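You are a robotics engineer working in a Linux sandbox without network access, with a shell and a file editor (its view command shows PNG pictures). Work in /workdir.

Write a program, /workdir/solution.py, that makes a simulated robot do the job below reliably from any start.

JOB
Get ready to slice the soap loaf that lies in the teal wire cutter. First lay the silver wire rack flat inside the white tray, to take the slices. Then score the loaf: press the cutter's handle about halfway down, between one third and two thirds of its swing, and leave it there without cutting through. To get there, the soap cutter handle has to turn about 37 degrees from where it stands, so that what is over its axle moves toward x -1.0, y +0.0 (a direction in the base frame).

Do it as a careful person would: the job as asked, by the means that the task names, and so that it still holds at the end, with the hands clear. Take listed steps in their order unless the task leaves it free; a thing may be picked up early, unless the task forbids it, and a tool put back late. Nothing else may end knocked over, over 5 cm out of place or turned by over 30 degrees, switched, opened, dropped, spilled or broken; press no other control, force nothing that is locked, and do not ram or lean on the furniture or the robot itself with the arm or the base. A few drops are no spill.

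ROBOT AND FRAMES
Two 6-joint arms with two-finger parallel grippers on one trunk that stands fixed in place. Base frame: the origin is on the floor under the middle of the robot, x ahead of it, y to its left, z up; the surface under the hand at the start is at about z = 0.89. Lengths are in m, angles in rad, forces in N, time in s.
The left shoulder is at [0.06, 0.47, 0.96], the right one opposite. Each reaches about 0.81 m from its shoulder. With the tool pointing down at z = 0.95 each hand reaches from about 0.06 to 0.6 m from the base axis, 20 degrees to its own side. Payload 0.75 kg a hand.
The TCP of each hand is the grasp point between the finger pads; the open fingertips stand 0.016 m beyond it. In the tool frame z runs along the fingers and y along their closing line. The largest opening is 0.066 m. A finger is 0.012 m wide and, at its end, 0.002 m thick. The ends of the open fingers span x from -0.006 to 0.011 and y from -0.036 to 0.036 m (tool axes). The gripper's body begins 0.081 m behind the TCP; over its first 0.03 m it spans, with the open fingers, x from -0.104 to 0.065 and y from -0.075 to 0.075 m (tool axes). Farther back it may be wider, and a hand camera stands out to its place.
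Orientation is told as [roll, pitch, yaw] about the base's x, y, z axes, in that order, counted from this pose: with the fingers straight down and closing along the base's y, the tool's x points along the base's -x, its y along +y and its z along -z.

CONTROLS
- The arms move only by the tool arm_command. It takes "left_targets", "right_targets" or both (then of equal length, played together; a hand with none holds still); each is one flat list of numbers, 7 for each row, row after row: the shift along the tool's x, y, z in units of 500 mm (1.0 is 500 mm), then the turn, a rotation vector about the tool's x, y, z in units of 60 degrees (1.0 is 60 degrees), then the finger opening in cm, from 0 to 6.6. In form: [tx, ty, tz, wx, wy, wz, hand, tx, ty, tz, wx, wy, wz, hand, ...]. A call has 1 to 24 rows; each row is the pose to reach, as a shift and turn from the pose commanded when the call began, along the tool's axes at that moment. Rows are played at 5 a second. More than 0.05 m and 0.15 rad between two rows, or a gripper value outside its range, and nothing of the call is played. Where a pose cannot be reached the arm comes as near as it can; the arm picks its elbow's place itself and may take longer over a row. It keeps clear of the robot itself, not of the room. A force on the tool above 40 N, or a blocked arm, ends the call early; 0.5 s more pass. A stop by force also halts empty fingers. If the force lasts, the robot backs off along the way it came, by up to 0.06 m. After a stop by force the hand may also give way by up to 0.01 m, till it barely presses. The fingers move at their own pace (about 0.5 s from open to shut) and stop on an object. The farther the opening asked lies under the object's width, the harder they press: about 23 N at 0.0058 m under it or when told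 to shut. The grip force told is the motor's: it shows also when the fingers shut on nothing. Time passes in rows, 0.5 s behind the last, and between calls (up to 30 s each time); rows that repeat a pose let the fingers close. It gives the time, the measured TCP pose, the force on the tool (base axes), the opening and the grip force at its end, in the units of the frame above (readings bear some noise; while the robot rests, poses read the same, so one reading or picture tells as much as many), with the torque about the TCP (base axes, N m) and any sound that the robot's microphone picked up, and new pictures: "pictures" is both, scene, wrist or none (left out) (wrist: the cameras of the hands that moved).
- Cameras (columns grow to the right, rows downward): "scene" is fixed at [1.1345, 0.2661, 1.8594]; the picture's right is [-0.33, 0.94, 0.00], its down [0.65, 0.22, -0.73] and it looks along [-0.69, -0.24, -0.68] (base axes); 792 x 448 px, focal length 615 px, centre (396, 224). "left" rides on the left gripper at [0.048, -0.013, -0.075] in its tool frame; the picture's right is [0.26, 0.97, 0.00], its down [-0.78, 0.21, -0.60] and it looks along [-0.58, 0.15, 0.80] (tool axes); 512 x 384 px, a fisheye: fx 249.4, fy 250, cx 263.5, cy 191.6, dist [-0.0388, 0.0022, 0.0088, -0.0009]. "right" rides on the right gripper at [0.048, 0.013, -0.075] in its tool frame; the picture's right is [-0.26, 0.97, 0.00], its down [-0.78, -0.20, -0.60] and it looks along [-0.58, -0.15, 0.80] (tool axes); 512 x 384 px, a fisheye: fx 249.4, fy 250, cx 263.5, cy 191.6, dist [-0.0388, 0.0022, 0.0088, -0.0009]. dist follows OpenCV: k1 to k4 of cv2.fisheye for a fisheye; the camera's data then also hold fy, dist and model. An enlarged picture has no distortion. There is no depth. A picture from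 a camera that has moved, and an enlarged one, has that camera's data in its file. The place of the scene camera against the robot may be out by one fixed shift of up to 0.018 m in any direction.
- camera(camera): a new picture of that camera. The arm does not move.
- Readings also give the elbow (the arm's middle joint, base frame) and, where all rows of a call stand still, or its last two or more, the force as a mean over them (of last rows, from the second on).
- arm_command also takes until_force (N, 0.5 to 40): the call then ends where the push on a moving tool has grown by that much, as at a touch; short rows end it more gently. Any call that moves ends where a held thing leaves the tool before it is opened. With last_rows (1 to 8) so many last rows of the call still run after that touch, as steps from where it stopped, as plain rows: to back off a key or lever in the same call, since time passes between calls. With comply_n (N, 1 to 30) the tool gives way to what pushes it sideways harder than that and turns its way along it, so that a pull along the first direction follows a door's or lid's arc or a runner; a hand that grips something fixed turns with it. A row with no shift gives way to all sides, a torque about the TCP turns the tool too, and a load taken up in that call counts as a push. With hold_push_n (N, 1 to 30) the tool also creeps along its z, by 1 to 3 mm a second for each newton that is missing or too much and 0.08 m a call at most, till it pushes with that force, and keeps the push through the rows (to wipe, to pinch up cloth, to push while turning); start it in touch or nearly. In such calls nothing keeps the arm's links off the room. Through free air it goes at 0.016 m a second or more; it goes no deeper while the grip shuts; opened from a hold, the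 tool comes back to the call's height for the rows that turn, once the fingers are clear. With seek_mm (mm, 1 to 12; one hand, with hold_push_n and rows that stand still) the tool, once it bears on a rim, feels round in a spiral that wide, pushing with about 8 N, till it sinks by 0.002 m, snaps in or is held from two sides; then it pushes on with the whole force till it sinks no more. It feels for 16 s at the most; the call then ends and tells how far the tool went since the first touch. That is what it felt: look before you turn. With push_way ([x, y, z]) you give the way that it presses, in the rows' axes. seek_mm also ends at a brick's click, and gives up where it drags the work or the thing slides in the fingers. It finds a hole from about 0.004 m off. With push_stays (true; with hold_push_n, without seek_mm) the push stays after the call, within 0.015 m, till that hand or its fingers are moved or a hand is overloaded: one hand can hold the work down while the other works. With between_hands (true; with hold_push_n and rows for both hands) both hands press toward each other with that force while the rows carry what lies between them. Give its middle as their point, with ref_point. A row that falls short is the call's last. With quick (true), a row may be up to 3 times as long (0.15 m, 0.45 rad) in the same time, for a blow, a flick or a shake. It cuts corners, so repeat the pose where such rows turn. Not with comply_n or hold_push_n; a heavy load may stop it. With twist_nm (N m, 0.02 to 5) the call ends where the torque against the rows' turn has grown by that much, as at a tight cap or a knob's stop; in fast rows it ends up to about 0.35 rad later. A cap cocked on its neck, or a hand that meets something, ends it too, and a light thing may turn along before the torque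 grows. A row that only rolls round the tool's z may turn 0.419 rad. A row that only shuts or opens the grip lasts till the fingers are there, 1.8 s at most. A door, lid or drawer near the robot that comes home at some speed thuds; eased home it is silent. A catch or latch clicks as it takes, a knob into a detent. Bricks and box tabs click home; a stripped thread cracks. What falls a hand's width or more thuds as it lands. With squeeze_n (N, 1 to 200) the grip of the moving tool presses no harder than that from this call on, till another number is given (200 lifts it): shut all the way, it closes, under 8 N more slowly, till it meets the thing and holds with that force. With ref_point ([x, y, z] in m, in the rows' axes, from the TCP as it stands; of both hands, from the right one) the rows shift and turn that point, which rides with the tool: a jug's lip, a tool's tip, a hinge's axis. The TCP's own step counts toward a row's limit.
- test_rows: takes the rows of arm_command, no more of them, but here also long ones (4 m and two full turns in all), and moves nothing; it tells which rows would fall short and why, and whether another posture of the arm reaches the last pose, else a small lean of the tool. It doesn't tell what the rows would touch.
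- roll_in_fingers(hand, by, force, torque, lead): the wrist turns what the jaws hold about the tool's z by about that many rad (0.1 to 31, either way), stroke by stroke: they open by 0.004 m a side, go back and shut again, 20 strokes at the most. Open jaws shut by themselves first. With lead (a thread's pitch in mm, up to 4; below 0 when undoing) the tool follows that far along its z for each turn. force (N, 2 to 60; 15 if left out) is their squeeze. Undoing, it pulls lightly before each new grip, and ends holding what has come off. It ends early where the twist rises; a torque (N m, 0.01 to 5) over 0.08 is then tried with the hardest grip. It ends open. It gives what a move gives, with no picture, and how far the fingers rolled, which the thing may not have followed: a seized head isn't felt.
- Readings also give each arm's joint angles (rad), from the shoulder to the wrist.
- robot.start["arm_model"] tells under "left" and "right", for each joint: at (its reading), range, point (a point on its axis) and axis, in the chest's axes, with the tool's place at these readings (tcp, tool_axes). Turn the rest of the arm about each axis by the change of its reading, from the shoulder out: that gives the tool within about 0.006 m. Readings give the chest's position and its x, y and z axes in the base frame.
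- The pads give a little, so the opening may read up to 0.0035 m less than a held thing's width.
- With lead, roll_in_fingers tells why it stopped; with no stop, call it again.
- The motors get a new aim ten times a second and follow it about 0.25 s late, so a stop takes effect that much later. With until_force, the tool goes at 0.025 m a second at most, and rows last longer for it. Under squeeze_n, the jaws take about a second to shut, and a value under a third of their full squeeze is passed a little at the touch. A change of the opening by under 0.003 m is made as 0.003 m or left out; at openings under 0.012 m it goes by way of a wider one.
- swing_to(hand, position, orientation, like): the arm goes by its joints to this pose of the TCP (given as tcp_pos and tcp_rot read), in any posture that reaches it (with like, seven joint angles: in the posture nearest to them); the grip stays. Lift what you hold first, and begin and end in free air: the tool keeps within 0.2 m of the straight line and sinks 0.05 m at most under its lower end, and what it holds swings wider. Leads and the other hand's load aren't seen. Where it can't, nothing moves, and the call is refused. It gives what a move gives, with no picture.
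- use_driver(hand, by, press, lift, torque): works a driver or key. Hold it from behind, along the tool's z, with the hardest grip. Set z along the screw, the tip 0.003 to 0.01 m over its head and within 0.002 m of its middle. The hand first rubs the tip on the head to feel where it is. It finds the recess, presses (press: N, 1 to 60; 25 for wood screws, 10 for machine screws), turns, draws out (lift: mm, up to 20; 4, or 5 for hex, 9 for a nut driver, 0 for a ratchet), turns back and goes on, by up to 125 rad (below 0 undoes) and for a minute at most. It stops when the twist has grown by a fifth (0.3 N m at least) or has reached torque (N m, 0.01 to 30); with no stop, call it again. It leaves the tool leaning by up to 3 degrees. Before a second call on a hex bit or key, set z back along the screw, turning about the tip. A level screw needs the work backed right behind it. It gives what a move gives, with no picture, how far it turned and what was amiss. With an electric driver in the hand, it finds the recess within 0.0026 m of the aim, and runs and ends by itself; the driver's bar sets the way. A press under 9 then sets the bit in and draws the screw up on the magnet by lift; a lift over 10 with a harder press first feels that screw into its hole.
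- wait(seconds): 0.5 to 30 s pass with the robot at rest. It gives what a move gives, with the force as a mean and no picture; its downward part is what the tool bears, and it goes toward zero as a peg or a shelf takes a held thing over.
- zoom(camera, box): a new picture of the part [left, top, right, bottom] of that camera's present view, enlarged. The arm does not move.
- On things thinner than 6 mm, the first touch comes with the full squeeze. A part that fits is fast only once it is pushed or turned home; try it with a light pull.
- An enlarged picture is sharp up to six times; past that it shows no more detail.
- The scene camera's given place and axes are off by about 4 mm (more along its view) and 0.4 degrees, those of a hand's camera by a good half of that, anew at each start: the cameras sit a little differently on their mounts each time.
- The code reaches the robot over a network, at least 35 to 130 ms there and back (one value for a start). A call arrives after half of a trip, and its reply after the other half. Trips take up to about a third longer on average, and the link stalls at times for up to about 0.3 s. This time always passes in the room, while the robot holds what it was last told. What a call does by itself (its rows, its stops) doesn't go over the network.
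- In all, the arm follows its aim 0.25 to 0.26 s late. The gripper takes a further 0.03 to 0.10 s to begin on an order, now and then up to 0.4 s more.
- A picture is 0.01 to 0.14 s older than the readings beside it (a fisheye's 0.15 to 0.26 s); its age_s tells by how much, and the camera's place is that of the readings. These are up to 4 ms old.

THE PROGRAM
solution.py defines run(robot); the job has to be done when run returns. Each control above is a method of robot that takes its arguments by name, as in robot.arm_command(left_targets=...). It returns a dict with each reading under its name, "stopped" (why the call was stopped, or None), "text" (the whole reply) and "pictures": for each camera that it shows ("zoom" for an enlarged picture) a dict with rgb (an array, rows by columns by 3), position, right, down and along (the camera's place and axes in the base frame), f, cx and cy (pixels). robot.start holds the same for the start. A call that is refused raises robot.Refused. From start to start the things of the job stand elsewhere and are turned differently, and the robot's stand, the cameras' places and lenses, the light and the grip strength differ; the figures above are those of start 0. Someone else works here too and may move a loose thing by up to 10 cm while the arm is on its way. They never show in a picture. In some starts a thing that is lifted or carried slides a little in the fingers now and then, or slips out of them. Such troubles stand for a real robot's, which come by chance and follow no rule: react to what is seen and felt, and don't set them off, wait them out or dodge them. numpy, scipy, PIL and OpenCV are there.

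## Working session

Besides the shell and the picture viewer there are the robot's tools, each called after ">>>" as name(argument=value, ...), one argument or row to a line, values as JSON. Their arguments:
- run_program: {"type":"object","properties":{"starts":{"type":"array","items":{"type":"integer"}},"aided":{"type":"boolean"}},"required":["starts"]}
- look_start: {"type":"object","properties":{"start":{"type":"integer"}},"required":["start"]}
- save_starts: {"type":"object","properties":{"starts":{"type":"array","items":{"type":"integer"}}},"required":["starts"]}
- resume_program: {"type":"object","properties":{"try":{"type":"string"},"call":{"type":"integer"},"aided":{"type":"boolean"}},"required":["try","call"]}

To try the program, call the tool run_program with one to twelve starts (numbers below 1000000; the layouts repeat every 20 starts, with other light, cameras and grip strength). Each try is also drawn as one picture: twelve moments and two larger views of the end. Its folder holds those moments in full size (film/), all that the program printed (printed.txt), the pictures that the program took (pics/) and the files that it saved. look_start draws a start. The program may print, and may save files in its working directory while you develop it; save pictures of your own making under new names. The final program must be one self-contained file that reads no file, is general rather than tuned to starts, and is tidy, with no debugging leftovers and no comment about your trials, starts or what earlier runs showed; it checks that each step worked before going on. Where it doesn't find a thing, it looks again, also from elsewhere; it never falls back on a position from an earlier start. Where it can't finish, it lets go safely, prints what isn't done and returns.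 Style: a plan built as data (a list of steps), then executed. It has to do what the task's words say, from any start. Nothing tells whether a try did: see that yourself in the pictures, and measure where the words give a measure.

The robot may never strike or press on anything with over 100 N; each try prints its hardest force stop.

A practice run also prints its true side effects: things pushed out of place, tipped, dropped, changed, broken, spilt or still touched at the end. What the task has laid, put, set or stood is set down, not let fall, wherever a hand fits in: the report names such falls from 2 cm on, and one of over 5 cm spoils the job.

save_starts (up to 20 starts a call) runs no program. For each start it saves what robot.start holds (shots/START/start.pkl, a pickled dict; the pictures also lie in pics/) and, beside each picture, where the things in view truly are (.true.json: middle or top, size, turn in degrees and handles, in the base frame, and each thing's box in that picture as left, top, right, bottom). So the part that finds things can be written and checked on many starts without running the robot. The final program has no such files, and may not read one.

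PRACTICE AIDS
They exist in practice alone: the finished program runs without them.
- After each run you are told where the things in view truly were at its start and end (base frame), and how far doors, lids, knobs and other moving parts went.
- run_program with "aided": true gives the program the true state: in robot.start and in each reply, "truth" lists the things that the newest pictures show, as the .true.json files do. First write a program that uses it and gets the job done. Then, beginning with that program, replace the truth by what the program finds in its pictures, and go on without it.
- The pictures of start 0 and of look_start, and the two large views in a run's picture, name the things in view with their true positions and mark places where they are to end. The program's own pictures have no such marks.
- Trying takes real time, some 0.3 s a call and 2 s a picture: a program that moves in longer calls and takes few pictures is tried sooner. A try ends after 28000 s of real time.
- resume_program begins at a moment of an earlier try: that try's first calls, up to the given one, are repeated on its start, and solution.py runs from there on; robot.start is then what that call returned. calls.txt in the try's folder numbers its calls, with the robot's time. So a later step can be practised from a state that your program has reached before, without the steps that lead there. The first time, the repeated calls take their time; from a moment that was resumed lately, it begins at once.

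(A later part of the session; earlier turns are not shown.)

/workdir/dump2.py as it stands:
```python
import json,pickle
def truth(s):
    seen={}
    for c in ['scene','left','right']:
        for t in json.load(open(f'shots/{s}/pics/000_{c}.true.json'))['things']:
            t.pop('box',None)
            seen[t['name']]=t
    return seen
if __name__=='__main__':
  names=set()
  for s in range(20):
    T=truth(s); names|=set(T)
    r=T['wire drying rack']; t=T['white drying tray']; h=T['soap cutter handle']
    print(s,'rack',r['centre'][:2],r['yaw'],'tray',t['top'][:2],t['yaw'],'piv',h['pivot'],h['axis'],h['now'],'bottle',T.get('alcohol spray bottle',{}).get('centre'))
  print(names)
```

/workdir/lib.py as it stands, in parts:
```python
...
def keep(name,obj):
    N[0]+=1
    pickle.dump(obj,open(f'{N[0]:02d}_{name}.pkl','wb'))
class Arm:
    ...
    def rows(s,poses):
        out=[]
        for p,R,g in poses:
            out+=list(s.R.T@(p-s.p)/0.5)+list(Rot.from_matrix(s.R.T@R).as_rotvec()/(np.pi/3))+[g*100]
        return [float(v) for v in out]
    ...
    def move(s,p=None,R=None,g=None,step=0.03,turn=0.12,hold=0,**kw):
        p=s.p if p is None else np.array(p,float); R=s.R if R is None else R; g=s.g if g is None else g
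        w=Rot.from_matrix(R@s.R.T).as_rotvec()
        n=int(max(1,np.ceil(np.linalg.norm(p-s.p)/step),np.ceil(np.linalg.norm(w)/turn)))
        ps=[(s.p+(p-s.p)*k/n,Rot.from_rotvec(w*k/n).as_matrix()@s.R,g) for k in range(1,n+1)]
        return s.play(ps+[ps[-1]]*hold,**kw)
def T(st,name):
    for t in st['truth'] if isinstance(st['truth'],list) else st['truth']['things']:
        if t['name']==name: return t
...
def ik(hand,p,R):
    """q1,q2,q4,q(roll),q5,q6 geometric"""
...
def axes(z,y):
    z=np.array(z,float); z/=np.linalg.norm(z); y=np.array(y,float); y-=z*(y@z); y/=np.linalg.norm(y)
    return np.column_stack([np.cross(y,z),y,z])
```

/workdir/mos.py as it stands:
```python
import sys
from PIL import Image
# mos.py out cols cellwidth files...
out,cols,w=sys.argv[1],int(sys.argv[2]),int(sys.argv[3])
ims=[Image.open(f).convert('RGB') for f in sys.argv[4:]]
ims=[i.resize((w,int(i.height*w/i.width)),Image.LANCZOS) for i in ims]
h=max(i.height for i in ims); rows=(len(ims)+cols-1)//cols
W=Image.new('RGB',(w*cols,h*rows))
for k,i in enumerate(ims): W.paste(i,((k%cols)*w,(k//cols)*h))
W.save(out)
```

>>> run_program(
  starts=[13],
  aided=true,
)

```text
start 13: the program crashed; ended at 0 s after 1 calls; force stops 0; side effects: none; picture: runs/003_start13/film.png
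truly, at the start (base frame, m): wire drying rack middle [0.684, -0.299, 0.901], turned -22.0 degrees; white drying tray top [0.39, -0.3, 0.894], turned 90.0 degrees; soap cutter handle middle [0.636, 0.1, 1.049], turned to 74.0 degrees (shut 0.0, open 74.0); alcohol spray bottle trigger middle [0.38, -0.609, 1.07], turned to -0.0 degrees (shut 0.0, open 20.0); soap loaf middle [0.442, 0.504, 0.939], turned -166.0 degrees; alcohol spray bottle middle [0.38, -0.64, 1.002], turned -90.0 degrees; soap loaf middle [0.471, 0.411, 0.939], turned -166.0 degrees; drying tray middle [0.39, -0.3, 0.901], turned 90.0 degrees; tenth wire peg middle [0.559, 0.22, 1.138], turned to -0.0 degrees (shut 0.0, open 360.0); scrap tub middle [0.4, 0.74, 0.93], turned 93.0 degrees; seventh wire peg middle [0.559, 0.134, 1.138], turned to -0.0 degrees (shut 0.0, open 360.0); sixth wire peg middle [0.559, 0.105, 1.138], turned to 0.0 degrees (shut 0.0, open 360.0)
truly, at the end (base frame, m): wire drying rack middle [0.684, -0.299, 0.901], turned -22.0 degrees; white drying tray top [0.39, -0.3, 0.894], turned 90.0 degrees; soap cutter handle middle [0.636, 0.1, 1.049], turned to 74.0 degrees (shut 0.0, open 74.0); alcohol spray bottle trigger middle [0.38, -0.609, 1.07], turned to -0.0 degrees (shut 0.0, open 20.0); soap loaf middle [0.442, 0.504, 0.939], turned -166.0 degrees; alcohol spray bottle middle [0.38, -0.64, 1.002], turned -90.0 degrees; soap loaf middle [0.471, 0.411, 0.939], turned -166.0 degrees; drying tray middle [0.39, -0.3, 0.901], turned 90.0 degrees; tenth wire peg middle [0.559, 0.22, 1.138], turned to -0.0 degrees (shut 0.0, open 360.0); scrap tub middle [0.4, 0.74, 0.93], turned 93.0 degrees; seventh wire peg middle [0.559, 0.134, 1.138], turned to -0.0 degrees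 (shut 0.0, open 360.0); sixth wire peg middle [0.559, 0.105, 1.138], turned to 0.0 degrees (shut 0.0, open 360.0)
truly, parts that move: soap cutter handle turns from 0 (shut) to 74 (open) degrees: 74 at the start, 74 to 74 on the way, 74 at the end; alcohol spray bottle trigger turns from 0 (shut) to 20 (open) degrees: -0 at the start, -0 to -0 on the way, -0 at the end; tenth wire peg turns from 0 (shut) to 360 (open) degrees: -0 at the start, -0 to -0 on the way, -0 at the end; seventh wire peg turns from 0 (shut) to 360 (open) degrees: -0 at the start, -0 to -0 on the way, -0 at the end; sixth wire peg turns from 0 (shut) to 360 (open) degrees: 0 at the start, 0 to 0 on the way, 0 at the end
Traceback (most recent call last):
  File "solution.py", line 11, in run
    l.move(H-0.12*z,R,hold=2); shot('pre')
    ~~~~~~^^^^^^^^^^^^^^^^^^^
  File "/workdir/lib.py", line 40, in move
    return s.play(ps+[ps[-1]]*hold,**kw)
           ~~~~~~^^^^^^^^^^^^^^^^^^^^^^^
  File "/workdir/lib.py", line 26, in play
    s.last=s.robot.arm_command(**{s.hand+'_targets':s.rows(ch)},**kw)
           ~~~~~~~~~~~~~~~~~~~^^^^^^^^^^^^^^^^^^^^^^^^^^^^^^^^^^^^^^^
Refused: 6.61 is not a number from 0 to 6.6
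```

```bash
cd /workdir; sed -i 's/+\[g\*100\]/+[min(6.6,g*100)]/' lib.py
```

```text
(no output)
```

>>> run_program(
  starts=[13],
  aided=true,
)

```text
start 13: the program ran to its end; ended at 26 s after 33 calls; force stops 0; side effects: none; picture: runs/004_start13/film.png
truly, at the start (base frame, m): wire drying rack middle [0.684, -0.299, 0.901], turned -22.0 degrees; white drying tray top [0.39, -0.3, 0.894], turned 90.0 degrees; soap cutter handle middle [0.636, 0.1, 1.049], turned to 74.0 degrees (shut 0.0, open 74.0); alcohol spray bottle trigger middle [0.38, -0.609, 1.07], turned to -0.0 degrees (shut 0.0, open 20.0); soap loaf middle [0.442, 0.504, 0.939], turned -166.0 degrees; alcohol spray bottle middle [0.38, -0.64, 1.002], turned -90.0 degrees; soap loaf middle [0.471, 0.411, 0.939], turned -166.0 degrees; drying tray middle [0.39, -0.3, 0.901], turned 90.0 degrees; tenth wire peg middle [0.559, 0.22, 1.138], turned to -0.0 degrees (shut 0.0, open 360.0); scrap tub middle [0.4, 0.74, 0.93], turned 93.0 degrees; seventh wire peg middle [0.559, 0.134, 1.138], turned to -0.0 degrees (shut 0.0, open 360.0); sixth wire peg middle [0.559, 0.105, 1.138], turned to 0.0 degrees (shut 0.0, open 360.0)
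truly, at the end (base frame, m): wire drying rack middle [0.684, -0.299, 0.901], turned -22.0 degrees; white drying tray top [0.39, -0.3, 0.894], turned 90.0 degrees; soap cutter handle middle [0.559, 0.1, 1.048], turned to 38.0 degrees (shut 0.0, open 74.0); alcohol spray bottle trigger middle [0.38, -0.609, 1.07], turned to -0.0 degrees (shut 0.0, open 20.0); alcohol spray bottle middle [0.38, -0.64, 1.002], turned -90.0 degrees; soap loaf middle [0.442, 0.504, 0.939], turned -166.0 degrees; soap loaf middle [0.471, 0.411, 0.939], turned -166.0 degrees; tenth wire peg middle [0.445, 0.22, 1.074], turned to -0.0 degrees (shut 0.0, open 360.0); drying tray middle [0.39, -0.3, 0.901], turned 90.0 degrees; seventh wire peg middle [0.445, 0.134, 1.074], turned to -0.0 degrees (shut 0.0, open 360.0); scrap tub middle [0.4, 0.74, 0.93], turned 93.0 degrees; fifth wire peg middle [0.445, 0.077, 1.074], turned to 0.0 degrees (shut 0.0, open 360.0)
truly, parts that move: soap cutter handle turns from 0 (shut) to 74 (open) degrees: 74 at the start, 37.8 to 74.1 on the way, 38 at the end; alcohol spray bottle trigger turns from 0 (shut) to 20 (open) degrees: -0 at the start, -0 to -0 on the way, -0 at the end; tenth wire peg turns from 0 (shut) to 360 (open) degrees: -0 at the start, -0 to -0 on the way, -0 at the end; seventh wire peg turns from 0 (shut) to 360 (open) degrees: -0 at the start, -0 to -0 on the way, -0 at the end; sixth wire peg turns from 0 (shut) to 360 (open) degrees: 0 at the start, 0 to 0 on the way, 0 at the end; fifth wire peg turns from 0 (shut) to 360 (open) degrees: 0 at the start, 0 to 0 on the way, 0 at the end; first wire peg turns from 0 (shut) to 360 (open) degrees: 0 at the start, 0 to 0 on the way, 0 at the end; ninth wire peg turns from 0 (shut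) to 360 (open) degrees: 0 at the start, 0 to 0 on the way, 0 at the end
 left cmd [0.5703 0.16   1.1833] [ 0.921 -0.275 -1.914] err [ 6.3  1.3 -3.1] [-0.4  0.3  0.9] F [20.7, -9.4, 14.6] w 0.0176 23.5 q [0.541, 0.307, 0.0, 1.033, -0.007, 0.853, -1.215]
handle 68.9 [[0.576, 0.1, 1.184]]
t=12.8 left cmd [0.5419 0.16   1.1783] [ 0.921 -0.275 -1.914] err [ 6.6  1.6 -3.2] [-0.3  0.1  1.1] F [19.8, -8.9, 14.3] w 0.0168 23.3 q [0.576, 0.206, 0.0, 1.197, -0.052, 0.791, -1.162]
handle 62.3 [[0.547, 0.1, 1.179]]
t=14.2 left cmd [0.5143 0.16   1.1701] [ 0.921 -0.275 -1.914] err [ 8.2  1.7 -2.4] [-0.1 -0.1  1. ] F [20.0, -8.8, 13.2] w 0.0157 23.2 q [0.613, 0.12, 0.0, 1.339, -0.103, 0.733, -1.105]
handle 56.2 [[0.521, 0.1, 1.172]]
t=15.6 left cmd [0.4878 0.16   1.1589] [ 0.921 -0.275 -1.914] err [ 8.3  1.9 -2.2] [-0.1 -0.2  1.2] F [21.5, -10.0, 13.1] w 0.0146 23.6 q [0.654, 0.044, 0.0, 1.475, -0.166, 0.681, -1.028]
handle 49.6 [[0.494, 0.1, 1.162]]
t=17.0 left cmd [0.4627 0.16   1.1447] [ 0.921 -0.275 -1.914] err [11.   2.1  0. ] [-0.1 -0.6  1.1] F [24.9, -12.9, 13.1] w 0.0137 23.0 q [0.693, -0.019, 0.0, 1.595, -0.239, 0.627, -0.944]
handle 43.7 [[0.471, 0.1, 1.15]]
t=18.4 left cmd [0.4394 0.16   1.1278] [ 0.921 -0.275 -1.914] err [12.9  2.5  2.5] [-0.1 -1.3  1.1] F [30.1, -15.5, 13.1] w 0.0134 23.1 q [0.737, -0.073, 0.0, 1.712, -0.335, 0.572, -0.836]
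handle 37.8 [[0.449, 0.1, 1.135]]
handle {'name': 'soap cutter handle', 'centre': [0.559, 0.1, 1.047], 'handles': [[0.449, 0.1, 1.135]], 'moves': 'turns', 'axis': [0.0, 1.0, 0.0], 'pivot': [0.6, 0.1, 0.931], 'now': 37.8, 'shut_open': [0.0, 74.0]}
t=20.3 left cmd [0.4394 0.16   1.1278] [ 0.921 -0.275 -1.914] err [ 2.5 -2.  -9.4] [1.3 0.6 0.1] F [8.0, -7.0, 4.1] w 0.0507 0.9 q [0.756, -0.075, 0.0, 1.731, -0.318, 0.592, -0.846]
t=21.7 left cmd [0.3838 0.1938 1.1744] [ 0.921 -0.275 -1.914] err [ 3.8 -3.4 -8.7] [1.1 0.5 0.1] F [10.7, -8.1, 5.1] w 0.0504 0.1 q [0.805, -0.279, 0.0, 1.782, -0.316, 0.749, -0.848]
handle {'name': 'soap cutter handle', 'centre': [0.559, 0.1, 1.048], 'handles': [[0.449, 0.1, 1.136]], 'moves': 'turns', 'axis': [0.0, 1.0, 0.0], 'pivot': [0.6, 0.1, 0.931], 'now': 38.0, 'shut_open': [0.0, 74.0]}
t=25.7 left cmd [0.3  0.47 1.16] [-0.  0.  0.] err [-2.5 -1.1 -0.1] [ 0.3 -0.4 -0.6] F [-8.4, -0.7, -10.4] w 0.0504 0.0 q [0.009, -0.353, 0.0, 1.592, -0.005, 1.895, -0.005]
handle {'name': 'soap cutter handle', 'centre': [0.559, 0.1, 1.048], 'handles': [[0.449, 0.1, 1.136]], 'moves': 'turns', 'axis': [0.0, 1.0, 0.0], 'pivot': [0.6, 0.1, 0.931], 'now': 38.0, 'shut_open': [0.0, 74.0]}
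```

```bash
cd /workdir; R=runs/004_start13; head -12 $R/printed.txt | cut -c1-220 | grep -v handle; ls $R/pics | grep png | tr '\n' ' '; P=$R/pics; python3 mos.py a.png 3 512 $(ls $P/*left.png | sed -n '2,7p')
```

```text
t=4.4 left cmd [0.5157 0.2107 1.2549] [ 0.921 -0.275 -1.914] err [-2.5 -1.8 -2. ] [0.5 0.4 0. ] F [-13.5, 6.2, -10.2] w 0.0661 0.0 q [0.515, 0.087, 0.0, 1.082, 0.026, 1.033, -1.267]
t=6.0 left cmd [0.5643 0.1811 1.2141] [ 0.921 -0.275 -1.914] err [-1.8  0.8 -2.5] [0.7 0.5 0.1] F [-16.4, 8.5, -9.9] w 0.0661 0.1 q [0.513, 0.258, 0.0, 0.99, 0.026, 0.96, -1.269]
t=7.9 left cmd [0.599 0.16  1.185] [ 0.921 -0.275 -1.914] err [-1.2  1.5 -3.2] [0.9 0.8 0.1] F [-17.9, 10.5, -9.6] w 0.0501 0.0 q [0.515, 0.408, 0.0, 0.86, 0.024, 0.944, -1.269]
t=9.9 left cmd [0.599 0.16  1.185] [ 0.921 -0.275 -1.914] err [ 0.1  1.3 -3. ] [0.2 0.8 0.7] F [-4.6, 3.2, 0.0] w 0.0185 22.7 q [0.515, 0.408, 0.0, 0.86, 0.024, 0.937, -1.253]
t=11.4 left cmd [0.5703 0.16   1.1833] [ 0.921 -0.275 -1.914] err [ 6.3  1.3 -3.1] [-0.4  0.3  0.9] F [20.7, -9.4, 14.6] w 0.0176 23.5 q [0.541, 0.307, 0.0, 1.033, -0.007, 0.853, -1.215]
t=12.8 left cmd [0.5419 0.16   1.1783] [ 0.921 -0.275 -1.914] err [ 6.6  1.6 -3.2] [-0.3  0.1  1.1] F [19.8, -8.9, 14.3] w 0.0168 23.3 q [0.576, 0.206, 0.0, 1.197, -0.052, 0.791, -1.162]
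000_left.png 000_right.png 000_scene.png 002_scene.png 003_left.png 005_scene.png 006_left.png 008_scene.png 009_left.png 011_scene.png 012_left.png 014_scene.png 016_scene.png 018_scene.png 020_scene.png 022_scene.png 024_scene.png 025_scene.png 026_left.png 029_scene.png 030_left.png 032_scene.png 033_left.png 
```

View /workdir/a.png

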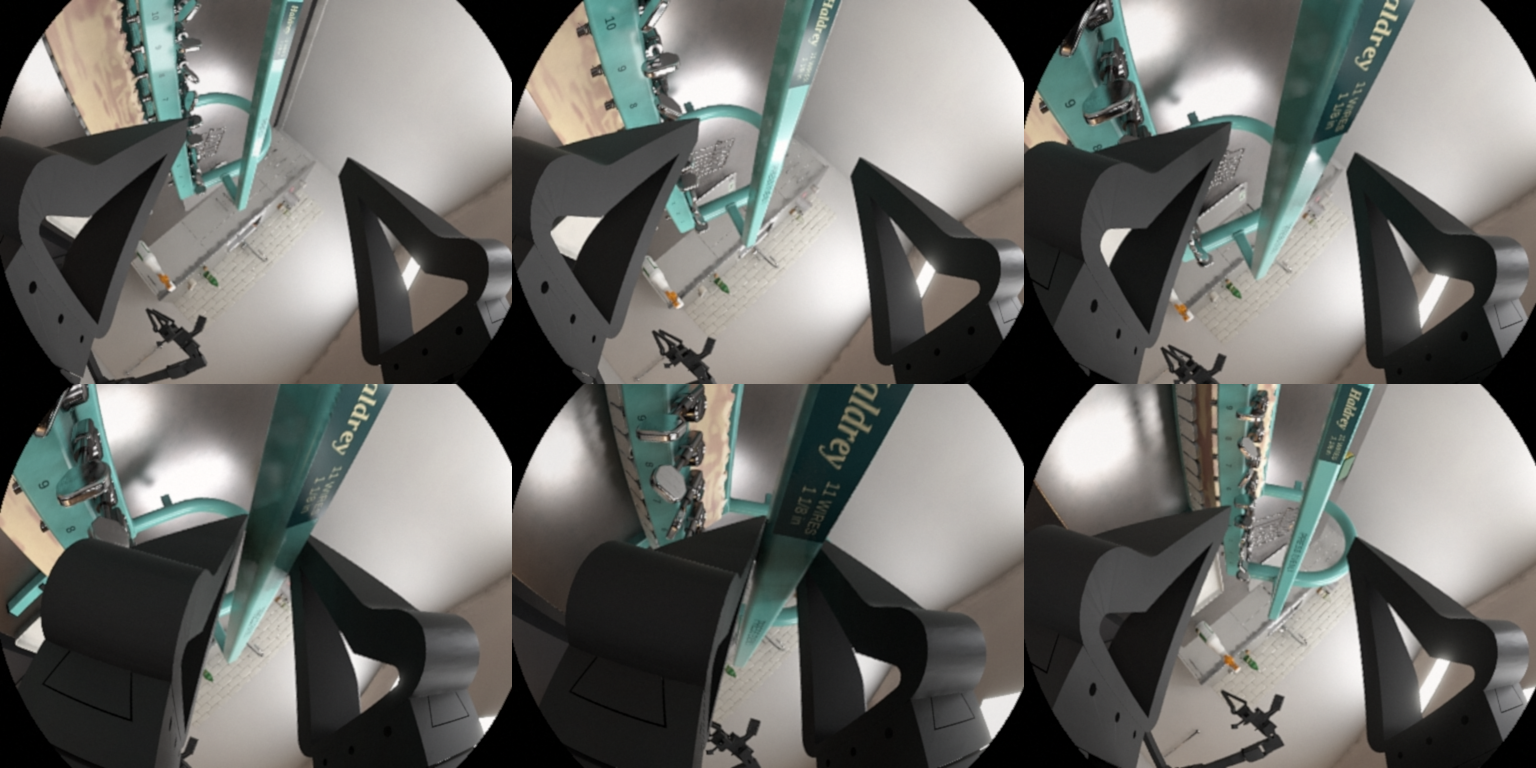

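```bash
cd /workdir; cat > vis.py <<'E'
import numpy as np, cv2, pickle
def project(pic,P):
    P=np.asarray(P,float); d=P-np.asarray(pic['position'])
    x,y,z=d@np.asarray(pic['right']),d@np.asarray(pic['down']),d@np.asarray(pic['along'])
    if pic.get('model')=='fisheye':
        r=np.hypot(x,y)+1e-12; t=np.arctan2(r,z); k=pic['dist']; t2=t*t
        s=t*(1+t2*(k[0]+t2*(k[1]+t2*(k[2]+t2*k[3]))))/r
        return np.stack([pic['cx']+pic['f']*x*s,pic['cy']+pic['fy']*y*s],-1)
    return np.stack([pic['cx']+pic['f']*x/z,pic['cy']+pic['f']*y/z],-1)
def rect(pic,c,u,v,hu,hv,res):
    a,b=np.meshgrid(np.arange(-hu,hu,res),np.arange(-hv,hv,res))
    uv=project(pic,np.array(c)+a[...,None]*np.array(u)+b[...,None]*np.array(v)).astype('f4')
    return cv2.remap(np.asarray(pic['rgb']),uv[...,0],uv[...,1],cv2.INTER_CUBIC)
def load(f,k=None):
    d=pickle.load(open(f,'rb')); p=d['pictures']
    return p[k] if k else list(p.values())[0]
E
python3 -c "
from vis import *
p=load('runs/002_start0/01_z.pkl'); print({k:(v if k!='rgb' else (v.shape,v.dtype)) for k,v in p.items()})
a=np.radians(-99);u=[np.cos(a),np.sin(a),0];v=[np.sin(a),-np.cos(a),0]
im=rect(p,[0.649,-0.273,0.9105],u,v,0.16,0.09,0.00025)
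for x in range(0,1280,40): cv2.line(im,(x,0),(x,8),(0,255,255))
for y in range(0,720,40): cv2.line(im,(0,y),(8,y),(0,255,255))
cv2.imwrite('a.png',im[...,::-1])
"
```

```text
{'position': array([1.1345, 0.2661, 1.8594]), 'right': array([-0.3286,  0.9445,  0.    ]), 'down': array([ 0.6456,  0.2247, -0.7299]), 'along': array([-0.6893, -0.2399, -0.6836]), 'f': 2120.9, 'cx': 1054.2, 'cy': -296.4, 'age_s': 0.048, 'rgb': ((448, 792, 3), dtype('uint8'))}
```

View /workdir/a.png

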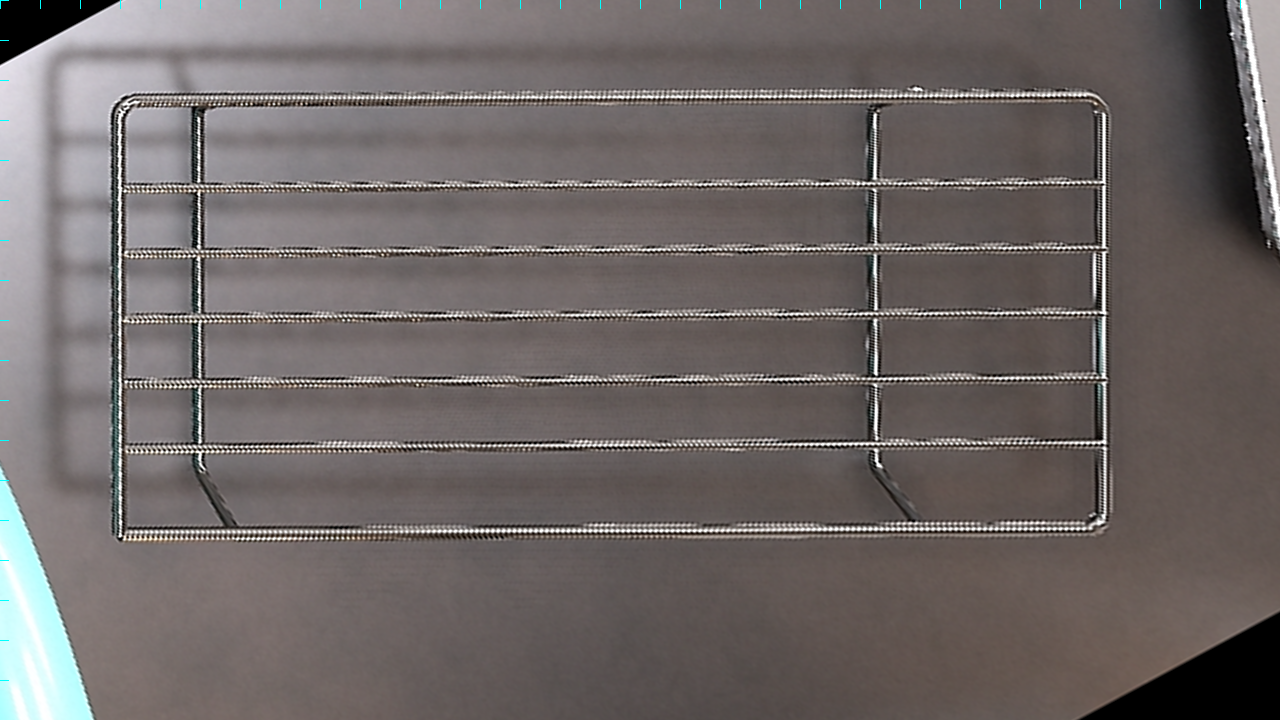

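```bash
cd /workdir; cat >> lib.py <<'E'
def leaning(u,al,be,flip=1):
    """u: rack long axis; al about closing axis; be about wire"""
    v=np.array([-u[1],u[0],0]); dn=np.array([0,0,-1.])
    z0=np.cos(be)*dn+np.sin(be)*v; y=np.cos(be)*v-np.sin(be)*dn
    return axes(np.cos(al)*z0+np.sin(al)*u,flip*y)
def okq(hand,p,R,dmax=0.592):
    d,q=ik(hand,p,R)
    return d<dmax and q[1]<1.15 and q[2]<3.0 and abs(q[3])<2.9 and 0.25<q[4]<2.12 and abs(q[5])<2.9
def Rz(a): return Rot.from_rotvec([0,0,a]).as_matrix()
def plan(c,yaw,tc,tyaw):
    u=np.array([np.cos(yaw),np.sin(yaw),0]); best=None
    t0=(tyaw-yaw+np.pi/2)%np.pi-np.pi/2
    for al in np.radians(np.arange(-60,61,3)):
      for be in np.radians(np.arange(-60,61,3)):
        for f in (1,-1):
            R=leaning(u,al,be,f)
            if not okq('right',c,R) or not okq('right',c+[0,0,0.04],R,0.6): continue
            low=min((R@[x,y,-0.081])[2] for x in(-0.104,0.065) for y in(-0.075,0.075))
            if not okq('right',tc,Rz(t0)@R): continue
            cost=al**2+3*be**2+0.02*abs(ik('right',c,R)[1][5])+10*max(0,0.01-low)
            if best is None or cost<best[0]: best=(cost,np.degrees(al),np.degrees(be),f,low,R,t0)
    return best
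E
python3 -c "
from lib import *
from dump2 import truth
for s in range(20):
    T_=truth(s); r=T_['wire drying rack']; t=T_['white drying tray']
    b=plan(np.array(r['centre'][:2]+[0.915]),np.radians(r['yaw']),np.array(t['top'][:2]+[0.92]),np.radians(t['yaw']))
    print(s,np.round(b[:5],3),b[5][:,0].round(2),round(np.degrees(b[6])))
"
cat > solution.py <<'E'
import sys; sys.path.insert(0,'/workdir')
from lib import *
def run(robot):
    a=Arm(robot,'right')
    r=T(robot.start,'wire drying rack'); t=T(robot.start,'white drying tray')
    yaw=np.radians(r['yaw']); v=np.array([-np.sin(yaw),np.cos(yaw),0])
    c=np.array(r['centre'][:2]+[0.911]); tc=np.array(t['top'][:2]+[0.915])
    b=plan(c,yaw,tc,np.radians(t['yaw'])); R=b[5]; z=R[:,2]; print(b[:5])
    def shot(n):
        s=robot.camera(camera='right'); keep('r'+n,s); x=T(s,'wire drying rack'); print(n,x and (x['centre'],x['yaw'],x['tilt'],x['foot_top_z']))
    def zoom(n):
        from vis import project
        uv=project(robot.start['pictures']['scene'],a.pos)
        keep('z'+n,robot.zoom(camera='scene',box=[int(x) for x in (uv[0]-80,uv[1]-50,uv[0]+80,min(448,uv[1]+40))]))
    G=c-0.005*z
    a.move([0.42,-0.38,1.15])
    a.move(G-0.16*z,R,hold=2); shot('far')
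    a.move(G-0.08*z,R,hold=2); shot('mid')
    a.move(G-0.04*z,R,g=0.046,hold=2); shot('near')
    e=a.p-a.pos
    a.move(G+e,R,step=0.01,hold=2); shot('at'); zoom('at')
    a.move(g=0,hold=4); shot('grip'); zoom('grip')
    a.move(a.p+[0,0,0.04],step=0.015,hold=2); shot('up'); zoom('up')
    off=a.p-c
    a.move(tc+Rz(b[6])@off,Rz(b[6])@R,step=0.025,turn=0.1,hold=2); shot('over'); zoom('over')
    a.move(a.p-[0,0,0.043],step=0.01,hold=2); shot('down')
    a.move(g=0.046,hold=3); a.move(a.p-0.1*a.R[:,2]); shot('off')
E
```

```text
0 [  0.197 -18.      9.     -1.      0.045] [-0.1  -0.95 -0.31] 9
1 [ 7.31e-01 -2.40e+01  2.40e+01 -1.00e+00  1.30e-02] [ 0.13 -0.92 -0.37] 2
2 [ 0.431  0.    21.    -1.     0.049] [ 0.14 -0.99  0.  ] -8
3 [  0.326  18.    -15.      1.      0.036] [-0.02 -0.95 -0.3 ] 2
4 [  0.275  12.    -15.      1.      0.044] [-0.05 -0.98 -0.2 ] -12
5 [ 1.946e+00  0.000e+00  4.500e+01 -1.000e+00  4.000e-03] [ 0.6 -0.8 -0. ] -37
6 [ 0.268 24.     9.     1.     0.035] [-0.82  0.42 -0.4 ] -65
7 [  0.235   0.    -15.      1.      0.059] [ 0.19 -0.98  0.  ] -13
8 [  0.18  -21.      6.     -1.      0.044] [-0.52 -0.78 -0.36] 36
9 [ 0.05  -9.     3.    -1.     0.066] [-0.46 -0.88 -0.16] 28
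10 [ 0.054 -9.     3.    -1.     0.066] [-0.1  -0.98 -0.16] 12
11 [ 8.08e-01 -4.80e+01 -3.00e+00 -1.00e+00  2.00e-03] [-0.67 -0.01 -0.74] 86
12 [  0.229 -21.     -9.     -1.      0.04 ] [-0.78  0.52 -0.35] -55
13 [ 0.224 24.     6.     1.     0.039] [-0.83  0.38 -0.4 ] -68
14 [ 0.053 -9.     3.    -1.     0.066] [-0.23 -0.96 -0.16] 17
15 [ 0.526 18.    21.     1.     0.026] [-0.55  0.78 -0.29] -42
16 [  0.046 -12.      0.     -1.      0.066] [-0.94 -0.29 -0.21] 71
17 [ 4.88e-01 -3.30e+01  1.20e+01 -1.00e+00  1.60e-02] [-0.08 -0.84 -0.53] 2
18 [  0.225 -27.      0.     -1.      0.043] [-0.78 -0.43 -0.45] 53
19 [ 0.433  0.    21.    -1.     0.049] [ 0.24 -0.97  0.  ] -14
```

>>> run_program(
  starts=[0,13],
  aided=true,
)

```text
start 0: the program ran to its end; ended at 22 s after 24 calls; force stops 0; side effects: none; picture: runs/005_start0/film.png
truly, at the start (base frame, m): wire drying rack middle [0.649, -0.273, 0.901], turned -99.0 degrees; white drying tray top [0.39, -0.25, 0.894], turned 90.0 degrees; soap cutter handle middle [0.636, 0.15, 1.049], turned to 74.0 degrees (shut 0.0, open 74.0); alcohol spray bottle trigger middle [0.38, -0.559, 1.07], turned to -0.0 degrees (shut 0.0, open 20.0); alcohol spray bottle middle [0.38, -0.59, 1.002], turned -90.0 degrees; soap loaf middle [0.442, 0.554, 0.939], turned -166.0 degrees; soap loaf middle [0.471, 0.461, 0.939], turned -166.0 degrees; drying tray middle [0.39, -0.25, 0.901], turned 90.0 degrees; scrap tub middle [0.4, 0.79, 0.93], turned 93.0 degrees; soap loaf middle [0.519, 0.153, 0.954], turned 90.0 degrees
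truly, at the end (base frame, m): wire drying rack middle [0.679, -0.27, 0.901], turned -99.0 degrees; white drying tray top [0.39, -0.25, 0.894], turned 90.0 degrees; soap cutter handle middle [0.636, 0.15, 1.049], turned to 74.0 degrees (shut 0.0, open 74.0); drying tray middle [0.39, -0.25, 0.901], turned 90.0 degrees; soap loaf middle [0.442, 0.554, 0.939], turned -166.0 degrees; soap loaf middle [0.471, 0.461, 0.939], turned -166.0 degrees; alcohol spray bottle trigger middle [0.38, -0.559, 1.07], turned to -0.0 degrees (shut 0.0, open 20.0); eleventh wire peg middle [0.559, 0.298, 1.138], turned to -0.0 degrees (shut 0.0, open 360.0); tenth wire peg middle [0.559, 0.27, 1.138], turned to -0.0 degrees (shut 0.0, open 360.0); alcohol spray bottle middle [0.38, -0.59, 1.002], turned -90.0 degrees; ninth wire peg middle [0.559, 0.241, 1.138], turned to 0.0 degrees (shut 0.0, open 360.0); first wire peg middle [0.559, 0.013, 1.138], turned to 0.0 degrees (shut 0.0, open 360.0); eighth wire peg middle [0.559, 0.213, 1.138], turned to -0.0 degrees (shut 0.0, open 360.0); seventh wire peg middle [0.559, 0.184, 1.138], turned to -0.0 degrees (shut 0.0, open 360.0); second wire peg middle [0.559, 0.041, 1.138], turned to -0.0 degrees (shut 0.0, open 360.0); sixth wire peg middle [0.559, 0.155, 1.138], turned to 0.0 degrees (shut 0.0, open 360.0)
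truly, parts that move: soap cutter handle turns from 0 (shut) to 74 (open) degrees: 74 at the start, 74 to 74 on the way, 74 at the end; alcohol spray bottle trigger turns from 0 (shut) to 20 (open) degrees: -0 at the start, -0 to -0 on the way, -0 at the end; kitchen scale tare button slides from 0 (shut) to 2 (open) mm: -0 at the start, -0 to -0 on the way, -0 at the end; first wire peg turns from 0 (shut) to 360 (open) degrees: 0 at the start, 0 to 0 on the way, 0 at the end; fifth wire peg turns from 0 (shut) to 360 (open) degrees: 0 at the start, 0 to 0 on the way, 0 at the end; eleventh wire peg turns from 0 (shut) to 360 (open) degrees: -0 at the start, -0 to -0 on the way, -0 at the end; tenth wire peg turns from 0 (shut) to 360 (open) degrees: -0 at the start, -0 to -0 on the way, -0 at the end; ninth wire peg turns from 0 (shut) to 360 (open) degrees: 0 at the start, 0 to 0 on the way, 0 at the end
.15] [0.    0.007 0.   ] err [-2.5 -2.3 -0.3] [-0.2  0.3  0. ] F [-16.6, -4.4, -13.9] w 0.066 0.0 q [0.241, 0.089, 0.0, 1.155, 0.0, 1.909, 0.241]
t=5.4 right cmd [ 0.6177 -0.3113  1.0684] [-0.163 -0.259  1.456] err [-8.  -1.9 -2.4] [-0.8  1.5 -3. ] F [-10.7, -1.1, -2.7] w 0.066 0.1 q [0.22, 0.834, 0.0, 0.248, 0.171, 1.834, -1.098]
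far ([0.649, -0.273, 0.901], -99.0, 0, [0.89, 0.912])
t=7.0 right cmd [ 0.6329 -0.2927  0.9921] [-0.163 -0.259  1.456] err [ -4.9  -3.8 -20.9] [-0.9  2.8 -2.9] F [37.6, 8.7, 7.5] w 0.066 0.1 q [0.241, 0.792, 0.0, 0.658, 0.166, 1.491, -1.134]
mid ([0.649, -0.273, 0.901], -99.0, 0, [0.89, 0.912])
t=8.4 right cmd [ 0.6405 -0.2834  0.9539] [-0.163 -0.259  1.456] err [-6.3 -6.  -4.4] [-0.7  1.3 -2.8] F [14.3, 3.6, 5.5] w 0.0459 0.1 q [0.251, 0.798, 0.0, 0.726, 0.164, 1.391, -1.143]
near ([0.649, -0.273, 0.901], -99.0, 0, [0.89, 0.912])
t=10.3 right cmd [ 0.6543 -0.2682  0.9202] [-0.163 -0.259  1.456] err [-6.4 -8.  14.1] [ 0.1 -0.2 -2.7] F [-32.0, -9.5, 2.7] w 0.0462 1.1 q [0.267, 0.871, 0.0, 0.642, 0.164, 1.368, -1.134]
at ([0.657, -0.268, 0.901], -99.0, 0, [0.89, 0.912])
t=12.2 right cmd [ 0.6543 -0.2682  0.9202] [-0.163 -0.259  1.456] err [-5.9 -4.6 12.1] [ 0.1 -0.2 -2.5] F [-28.3, -7.8, 1.5] w 0.0 17.7 q [0.271, 0.88, 0.0, 0.634, 0.166, 1.368, -1.131]
grip ([0.68, -0.269, 0.901], -99.0, 0, [0.89, 0.912])
t=13.8 right cmd [ 0.6543 -0.2682  0.9602] [-0.163 -0.259  1.456] err [-8.3 -5.3 -3.3] [-0.5  1.7 -2.5] F [-28.8, -7.6, -5.6] w 0.0 18.0 q [0.272, 0.96, 0.0, 0.389, 0.161, 1.564, -1.1]
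up ([0.679, -0.27, 0.901], -99.0, 0, [0.89, 0.912])
t=17.1 right cmd [ 0.3945 -0.2444  0.9642] [-0.163 -0.259  1.613] err [-3.3  7.7 -4. ] [-1.   1.5 -3. ] F [15.4, 8.2, 1.2] w 0.0 18.4 q [0.552, 0.051, 0.0, 1.874, 0.154, 0.976, -1.058]
over ([0.679, -0.27, 0.901], -99.0, 0, [0.89, 0.912])
t=19.1 right cmd [ 0.3945 -0.2444  0.9212] [-0.163 -0.259  1.613] err [-3.3  6.8  9.1] [-0.5 -0.1 -2.8] F [3.1, 1.5, 6.7] w 0.0 17.7 q [0.552, 0.075, 0.0, 1.957, 0.162, 0.843, -1.084]
down ([0.679, -0.27, 0.901], -99.0, 0, [0.89, 0.912])
t=20.8 right cmd [ 0.3945 -0.2444  0.9212] [-0.163 -0.259  1.613] err [-3.7  6.9  7.9] [-0.5  0.1 -2.7] F [-0.6, -1.4, 4.3] w 0.0462 0.1 q [0.553, 0.077, 0.0, 1.958, 0.164, 0.843, -1.086]
t=22.1 right cmd [ 0.3794 -0.2703  1.0166] [-0.163 -0.259  1.613] err [ -6.7   9.3 -10. ] [-1.3  2.1 -2.4] F [-0.4, 0.4, -10.2] w 0.0462 0.1 q [0.515, -0.073, 0.0, 1.859, 0.154, 1.134, -1.082]
off ([0.679, -0.27, 0.901], -99.0, 0, [0.89, 0.912])

start 13: the program ran to its end; ended at 23 s after 24 calls; force stops 0; side effects: wire drying rack was let fall 3 cm into its place; picture: runs/005_start13/film.png
truly, at the start (base frame, m): wire drying rack middle [0.684, -0.299, 0.901], turned -22.0 degrees; white drying tray top [0.39, -0.3, 0.894], turned 90.0 degrees; soap cutter handle middle [0.636, 0.1, 1.049], turned to 74.0 degrees (shut 0.0, open 74.0); alcohol spray bottle trigger middle [0.38, -0.609, 1.07], turned to -0.0 degrees (shut 0.0, open 20.0); soap loaf middle [0.442, 0.504, 0.939], turned -166.0 degrees; alcohol spray bottle middle [0.38, -0.64, 1.002], turned -90.0 degrees; soap loaf middle [0.471, 0.411, 0.939], turned -166.0 degrees; drying tray middle [0.39, -0.3, 0.901], turned 90.0 degrees; tenth wire peg middle [0.559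, 0.22, 1.138], turned to -0.0 degrees (shut 0.0, open 360.0); scrap tub middle [0.4, 0.74, 0.93], turned 93.0 degrees; seventh wire peg middle [0.559, 0.134, 1.138], turned to -0.0 degrees (shut 0.0, open 360.0); sixth wire peg middle [0.559, 0.105, 1.138], turned to 0.0 degrees (shut 0.0, open 360.0)
truly, at the end (base frame, m): wire drying rack middle [0.688, -0.304, 0.901], turned -16.0 degrees; white drying tray top [0.39, -0.3, 0.894], turned 90.0 degrees; soap cutter handle middle [0.636, 0.1, 1.049], turned to 74.0 degrees (shut 0.0, open 74.0); drying tray middle [0.39, -0.3, 0.901], turned 90.0 degrees; soap loaf middle [0.442, 0.504, 0.939], turned -166.0 degrees; soap loaf middle [0.471, 0.411, 0.939], turned -166.0 degrees; first wire peg middle [0.559, -0.037, 1.138], turned to 0.0 degrees (shut 0.0, open 360.0); alcohol spray bottle trigger middle [0.38, -0.609, 1.07], turned to -0.0 degrees (shut 0.0, open 20.0); tenth wire peg middle [0.559, 0.22, 1.138], turned to -0.0 degrees (shut 0.0, open 360.0); scrap tub middle [0.4, 0.74, 0.93], turned 93.0 degrees; alcohol spray bottle middle [0.38, -0.64, 1.002], turned -90.0 degrees; soap loaf middle [0.519, 0.103, 0.954], turned 90.0 degrees; wire soap cutter middle [0.474, 0.1, 0.922], turned 90.0 degrees; fifth wire peg middle [0.559, 0.077, 1.138], turned to 0.0 degrees (shut 0.0, open 360.0); seventh wire peg middle [0.559, 0.134, 1.138], turned to -0.0 degrees (shut 0.0, open 360.0); sixth wire peg middle [0.559, 0.105, 1.138], turned to 0.0 degrees (shut 0.0, open 360.0)
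truly, parts that move: soap cutter handle turns from 0 (shut) to 74 (open) degrees: 74 at the start, 74 to 74 on the way, 74 at the end; alcohol spray bottle trigger turns from 0 (shut) to 20 (open) degrees: -0 at the start, -0 to -0 on the way, -0 at the end; tenth wire peg turns from 0 (shut) to 360 (open) degrees: -0 at the start, -0 to -0 on the way, -0 at the end; seventh wire peg turns from 0 (shut) to 360 (open) degrees: -0 at the start, -0 to -0 on the way, -0 at the end; sixth wire peg turns from 0 (shut) to 360 (open) degrees: 0 at the start, 0 to 0 on the way, 0 at the end; first wire peg turns from 0 (shut) to 360 (open) degrees: 0 at the start, 0 to 0 on the way, 0 at the end; fifth wire peg turns from 0 (shut) to 360 (open) degrees: 0 at the start, 0 to 0 on the way, 0 at the end; kitchen scale tare button slides from 0 (shut) to 2 (open) mm: -0 at the start, -0 to -0 on the way, -0 at the end
 [0.246, 0.087, 0.0, 1.157, 0.0, 1.902, 0.243]
t=4.5 right cmd [ 0.6201 -0.2992  1.0631] [ 0.168 -0.362 -0.444] err [-1.2 -1.7 -1.1] [-0.5  0.6 -0. ] F [-24.1, -9.3, -9.5] w 0.0661 0.0 q [0.339, 0.62, 0.0, 0.691, -0.133, 1.468, 0.74]
far ([0.684, -0.299, 0.901], -22.0, 0, [0.89, 0.912])
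t=6.1 right cmd [ 0.6511 -0.2991  0.9894] [ 0.168 -0.362 -0.444] err [-0.4  1.7  3.6] [-0.4 -0.3  0.3] F [4.1, 2.4, 7.2] w 0.0661 0.1 q [0.326, 0.719, 0.0, 0.75, -0.133, 1.293, 0.744]
mid ([0.684, -0.299, 0.901], -22.0, 0, [0.89, 0.912])
t=7.5 right cmd [ 0.6666 -0.2991  0.9525] [ 0.168 -0.362 -0.444] err [-1.9  0.7 -2.7] [-0.5  0.7  0.3] F [-28.6, -8.8, -5.1] w 0.0459 0.1 q [0.316, 0.805, 0.0, 0.735, -0.127, 1.241, 0.74]
near ([0.684, -0.299, 0.901], -22.0, 0, [0.89, 0.912])
t=9.3 right cmd [ 0.684  -0.2997  0.9183] [ 0.168 -0.362 -0.444] err [-2.2  1.5 -0.2] [-0.3  0.5  0.4] F [-27.2, -7.9, -0.8] w 0.0459 0.1 q [0.305, 0.906, 0.0, 0.649, -0.124, 1.218, 0.733]
at ([0.684, -0.299, 0.901], -22.0, 0, [0.89, 0.912])
t=11.2 right cmd [ 0.684  -0.2997  0.9183] [ 0.168 -0.362 -0.444] err [-0.5  1.6 -0.9] [-0.3  0.4  0.2] F [-7.4, -1.6, 3.0] w 0.0339 22.7 q [0.305, 0.915, 0.0, 0.635, -0.126, 1.222, 0.735]
grip ([0.685, -0.298, 0.901], -22.0, 0, [0.89, 0.912])
STOP stopped in row 5 (right hand): the held thing left the tool; the commanded pose is now the measured one
t=13.4 right cmd [ 0.6839 -0.2991  0.9616] [ 0.161 -0.361 -0.447] err [0. 0. 0.] [0. 0. 0.] F [-9.3, -2.4, -1.0] w 0.0 11.6 q [0.305, 0.969, 0.0, 0.38, -0.124, 1.417, 0.717]
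up ([0.688, -0.304, 0.901], -16.0, 0, [0.89, 0.912])
t=16.9 right cmd [ 0.3899 -0.2999  0.9656] [ 0.168 -0.362 -1.631] err [ 3.9 -0.5 -8.2] [-0.9  0.   0.1] F [13.4, 9.6, -2.3] w 0.0 12.0 q [0.675, 0.168, 0.0, 1.761, -0.401, 1.358, 2.386]
over ([0.688, -0.304, 0.901], -16.0, 0, [0.89, 0.912])
t=18.9 right cmd [ 0.3899 -0.2999  0.9226] [ 0.168 -0.362 -1.631] err [ 2.4 -0.2  4.9] [ 0.4 -1.3  0. ] F [1.1, 0.7, 6.7] w 0.0 11.7 q [0.677, 0.188, 0.0, 1.84, -0.412, 1.241, 2.442]
down ([0.688, -0.304, 0.901], -16.0, 0, [0.89, 0.912])
t=21.1 right cmd [ 0.3899 -0.2999  0.9226] [ 0.168 -0.362 -1.631] err [ 2.4 -0.2  4.8] [ 0.2 -1.3  0. ] F [0.8, 0.8, 0.3] w 0.0465 0.1 q [0.677, 0.188, 0.0, 1.84, -0.412, 1.241, 2.442]
t=22.5 right cmd [ 0.3753 -0.2641  1.0148] [ 0.168 -0.362 -1.631] err [ -0.1  -1.6 -14. ] [-1.4  0.3 -0. ] F [0.9, -1.0, -8.8] w 0.0465 0.0 q [0.773, 0.164, 0.0, 1.618, -0.379, 1.541, 2.417]
off ([0.688, -0.304, 0.901], -16.0, 0, [0.89, 0.912])
```

```bash
cd /workdir; A=runs/005_start0/pics; B=runs/005_start13/pics; python3 mos.py a.png 3 512 $(ls $A/*right.png | sed -n '4,6p') $(ls $B/*right.png | sed -n '4,6p'); python3 mos.py b.png 2 760 $(ls $A/*zoom.png | sed -n '1,2p') $(ls $B/*zoom.png | sed -n '1,2p')
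```

```text
(no output)
```

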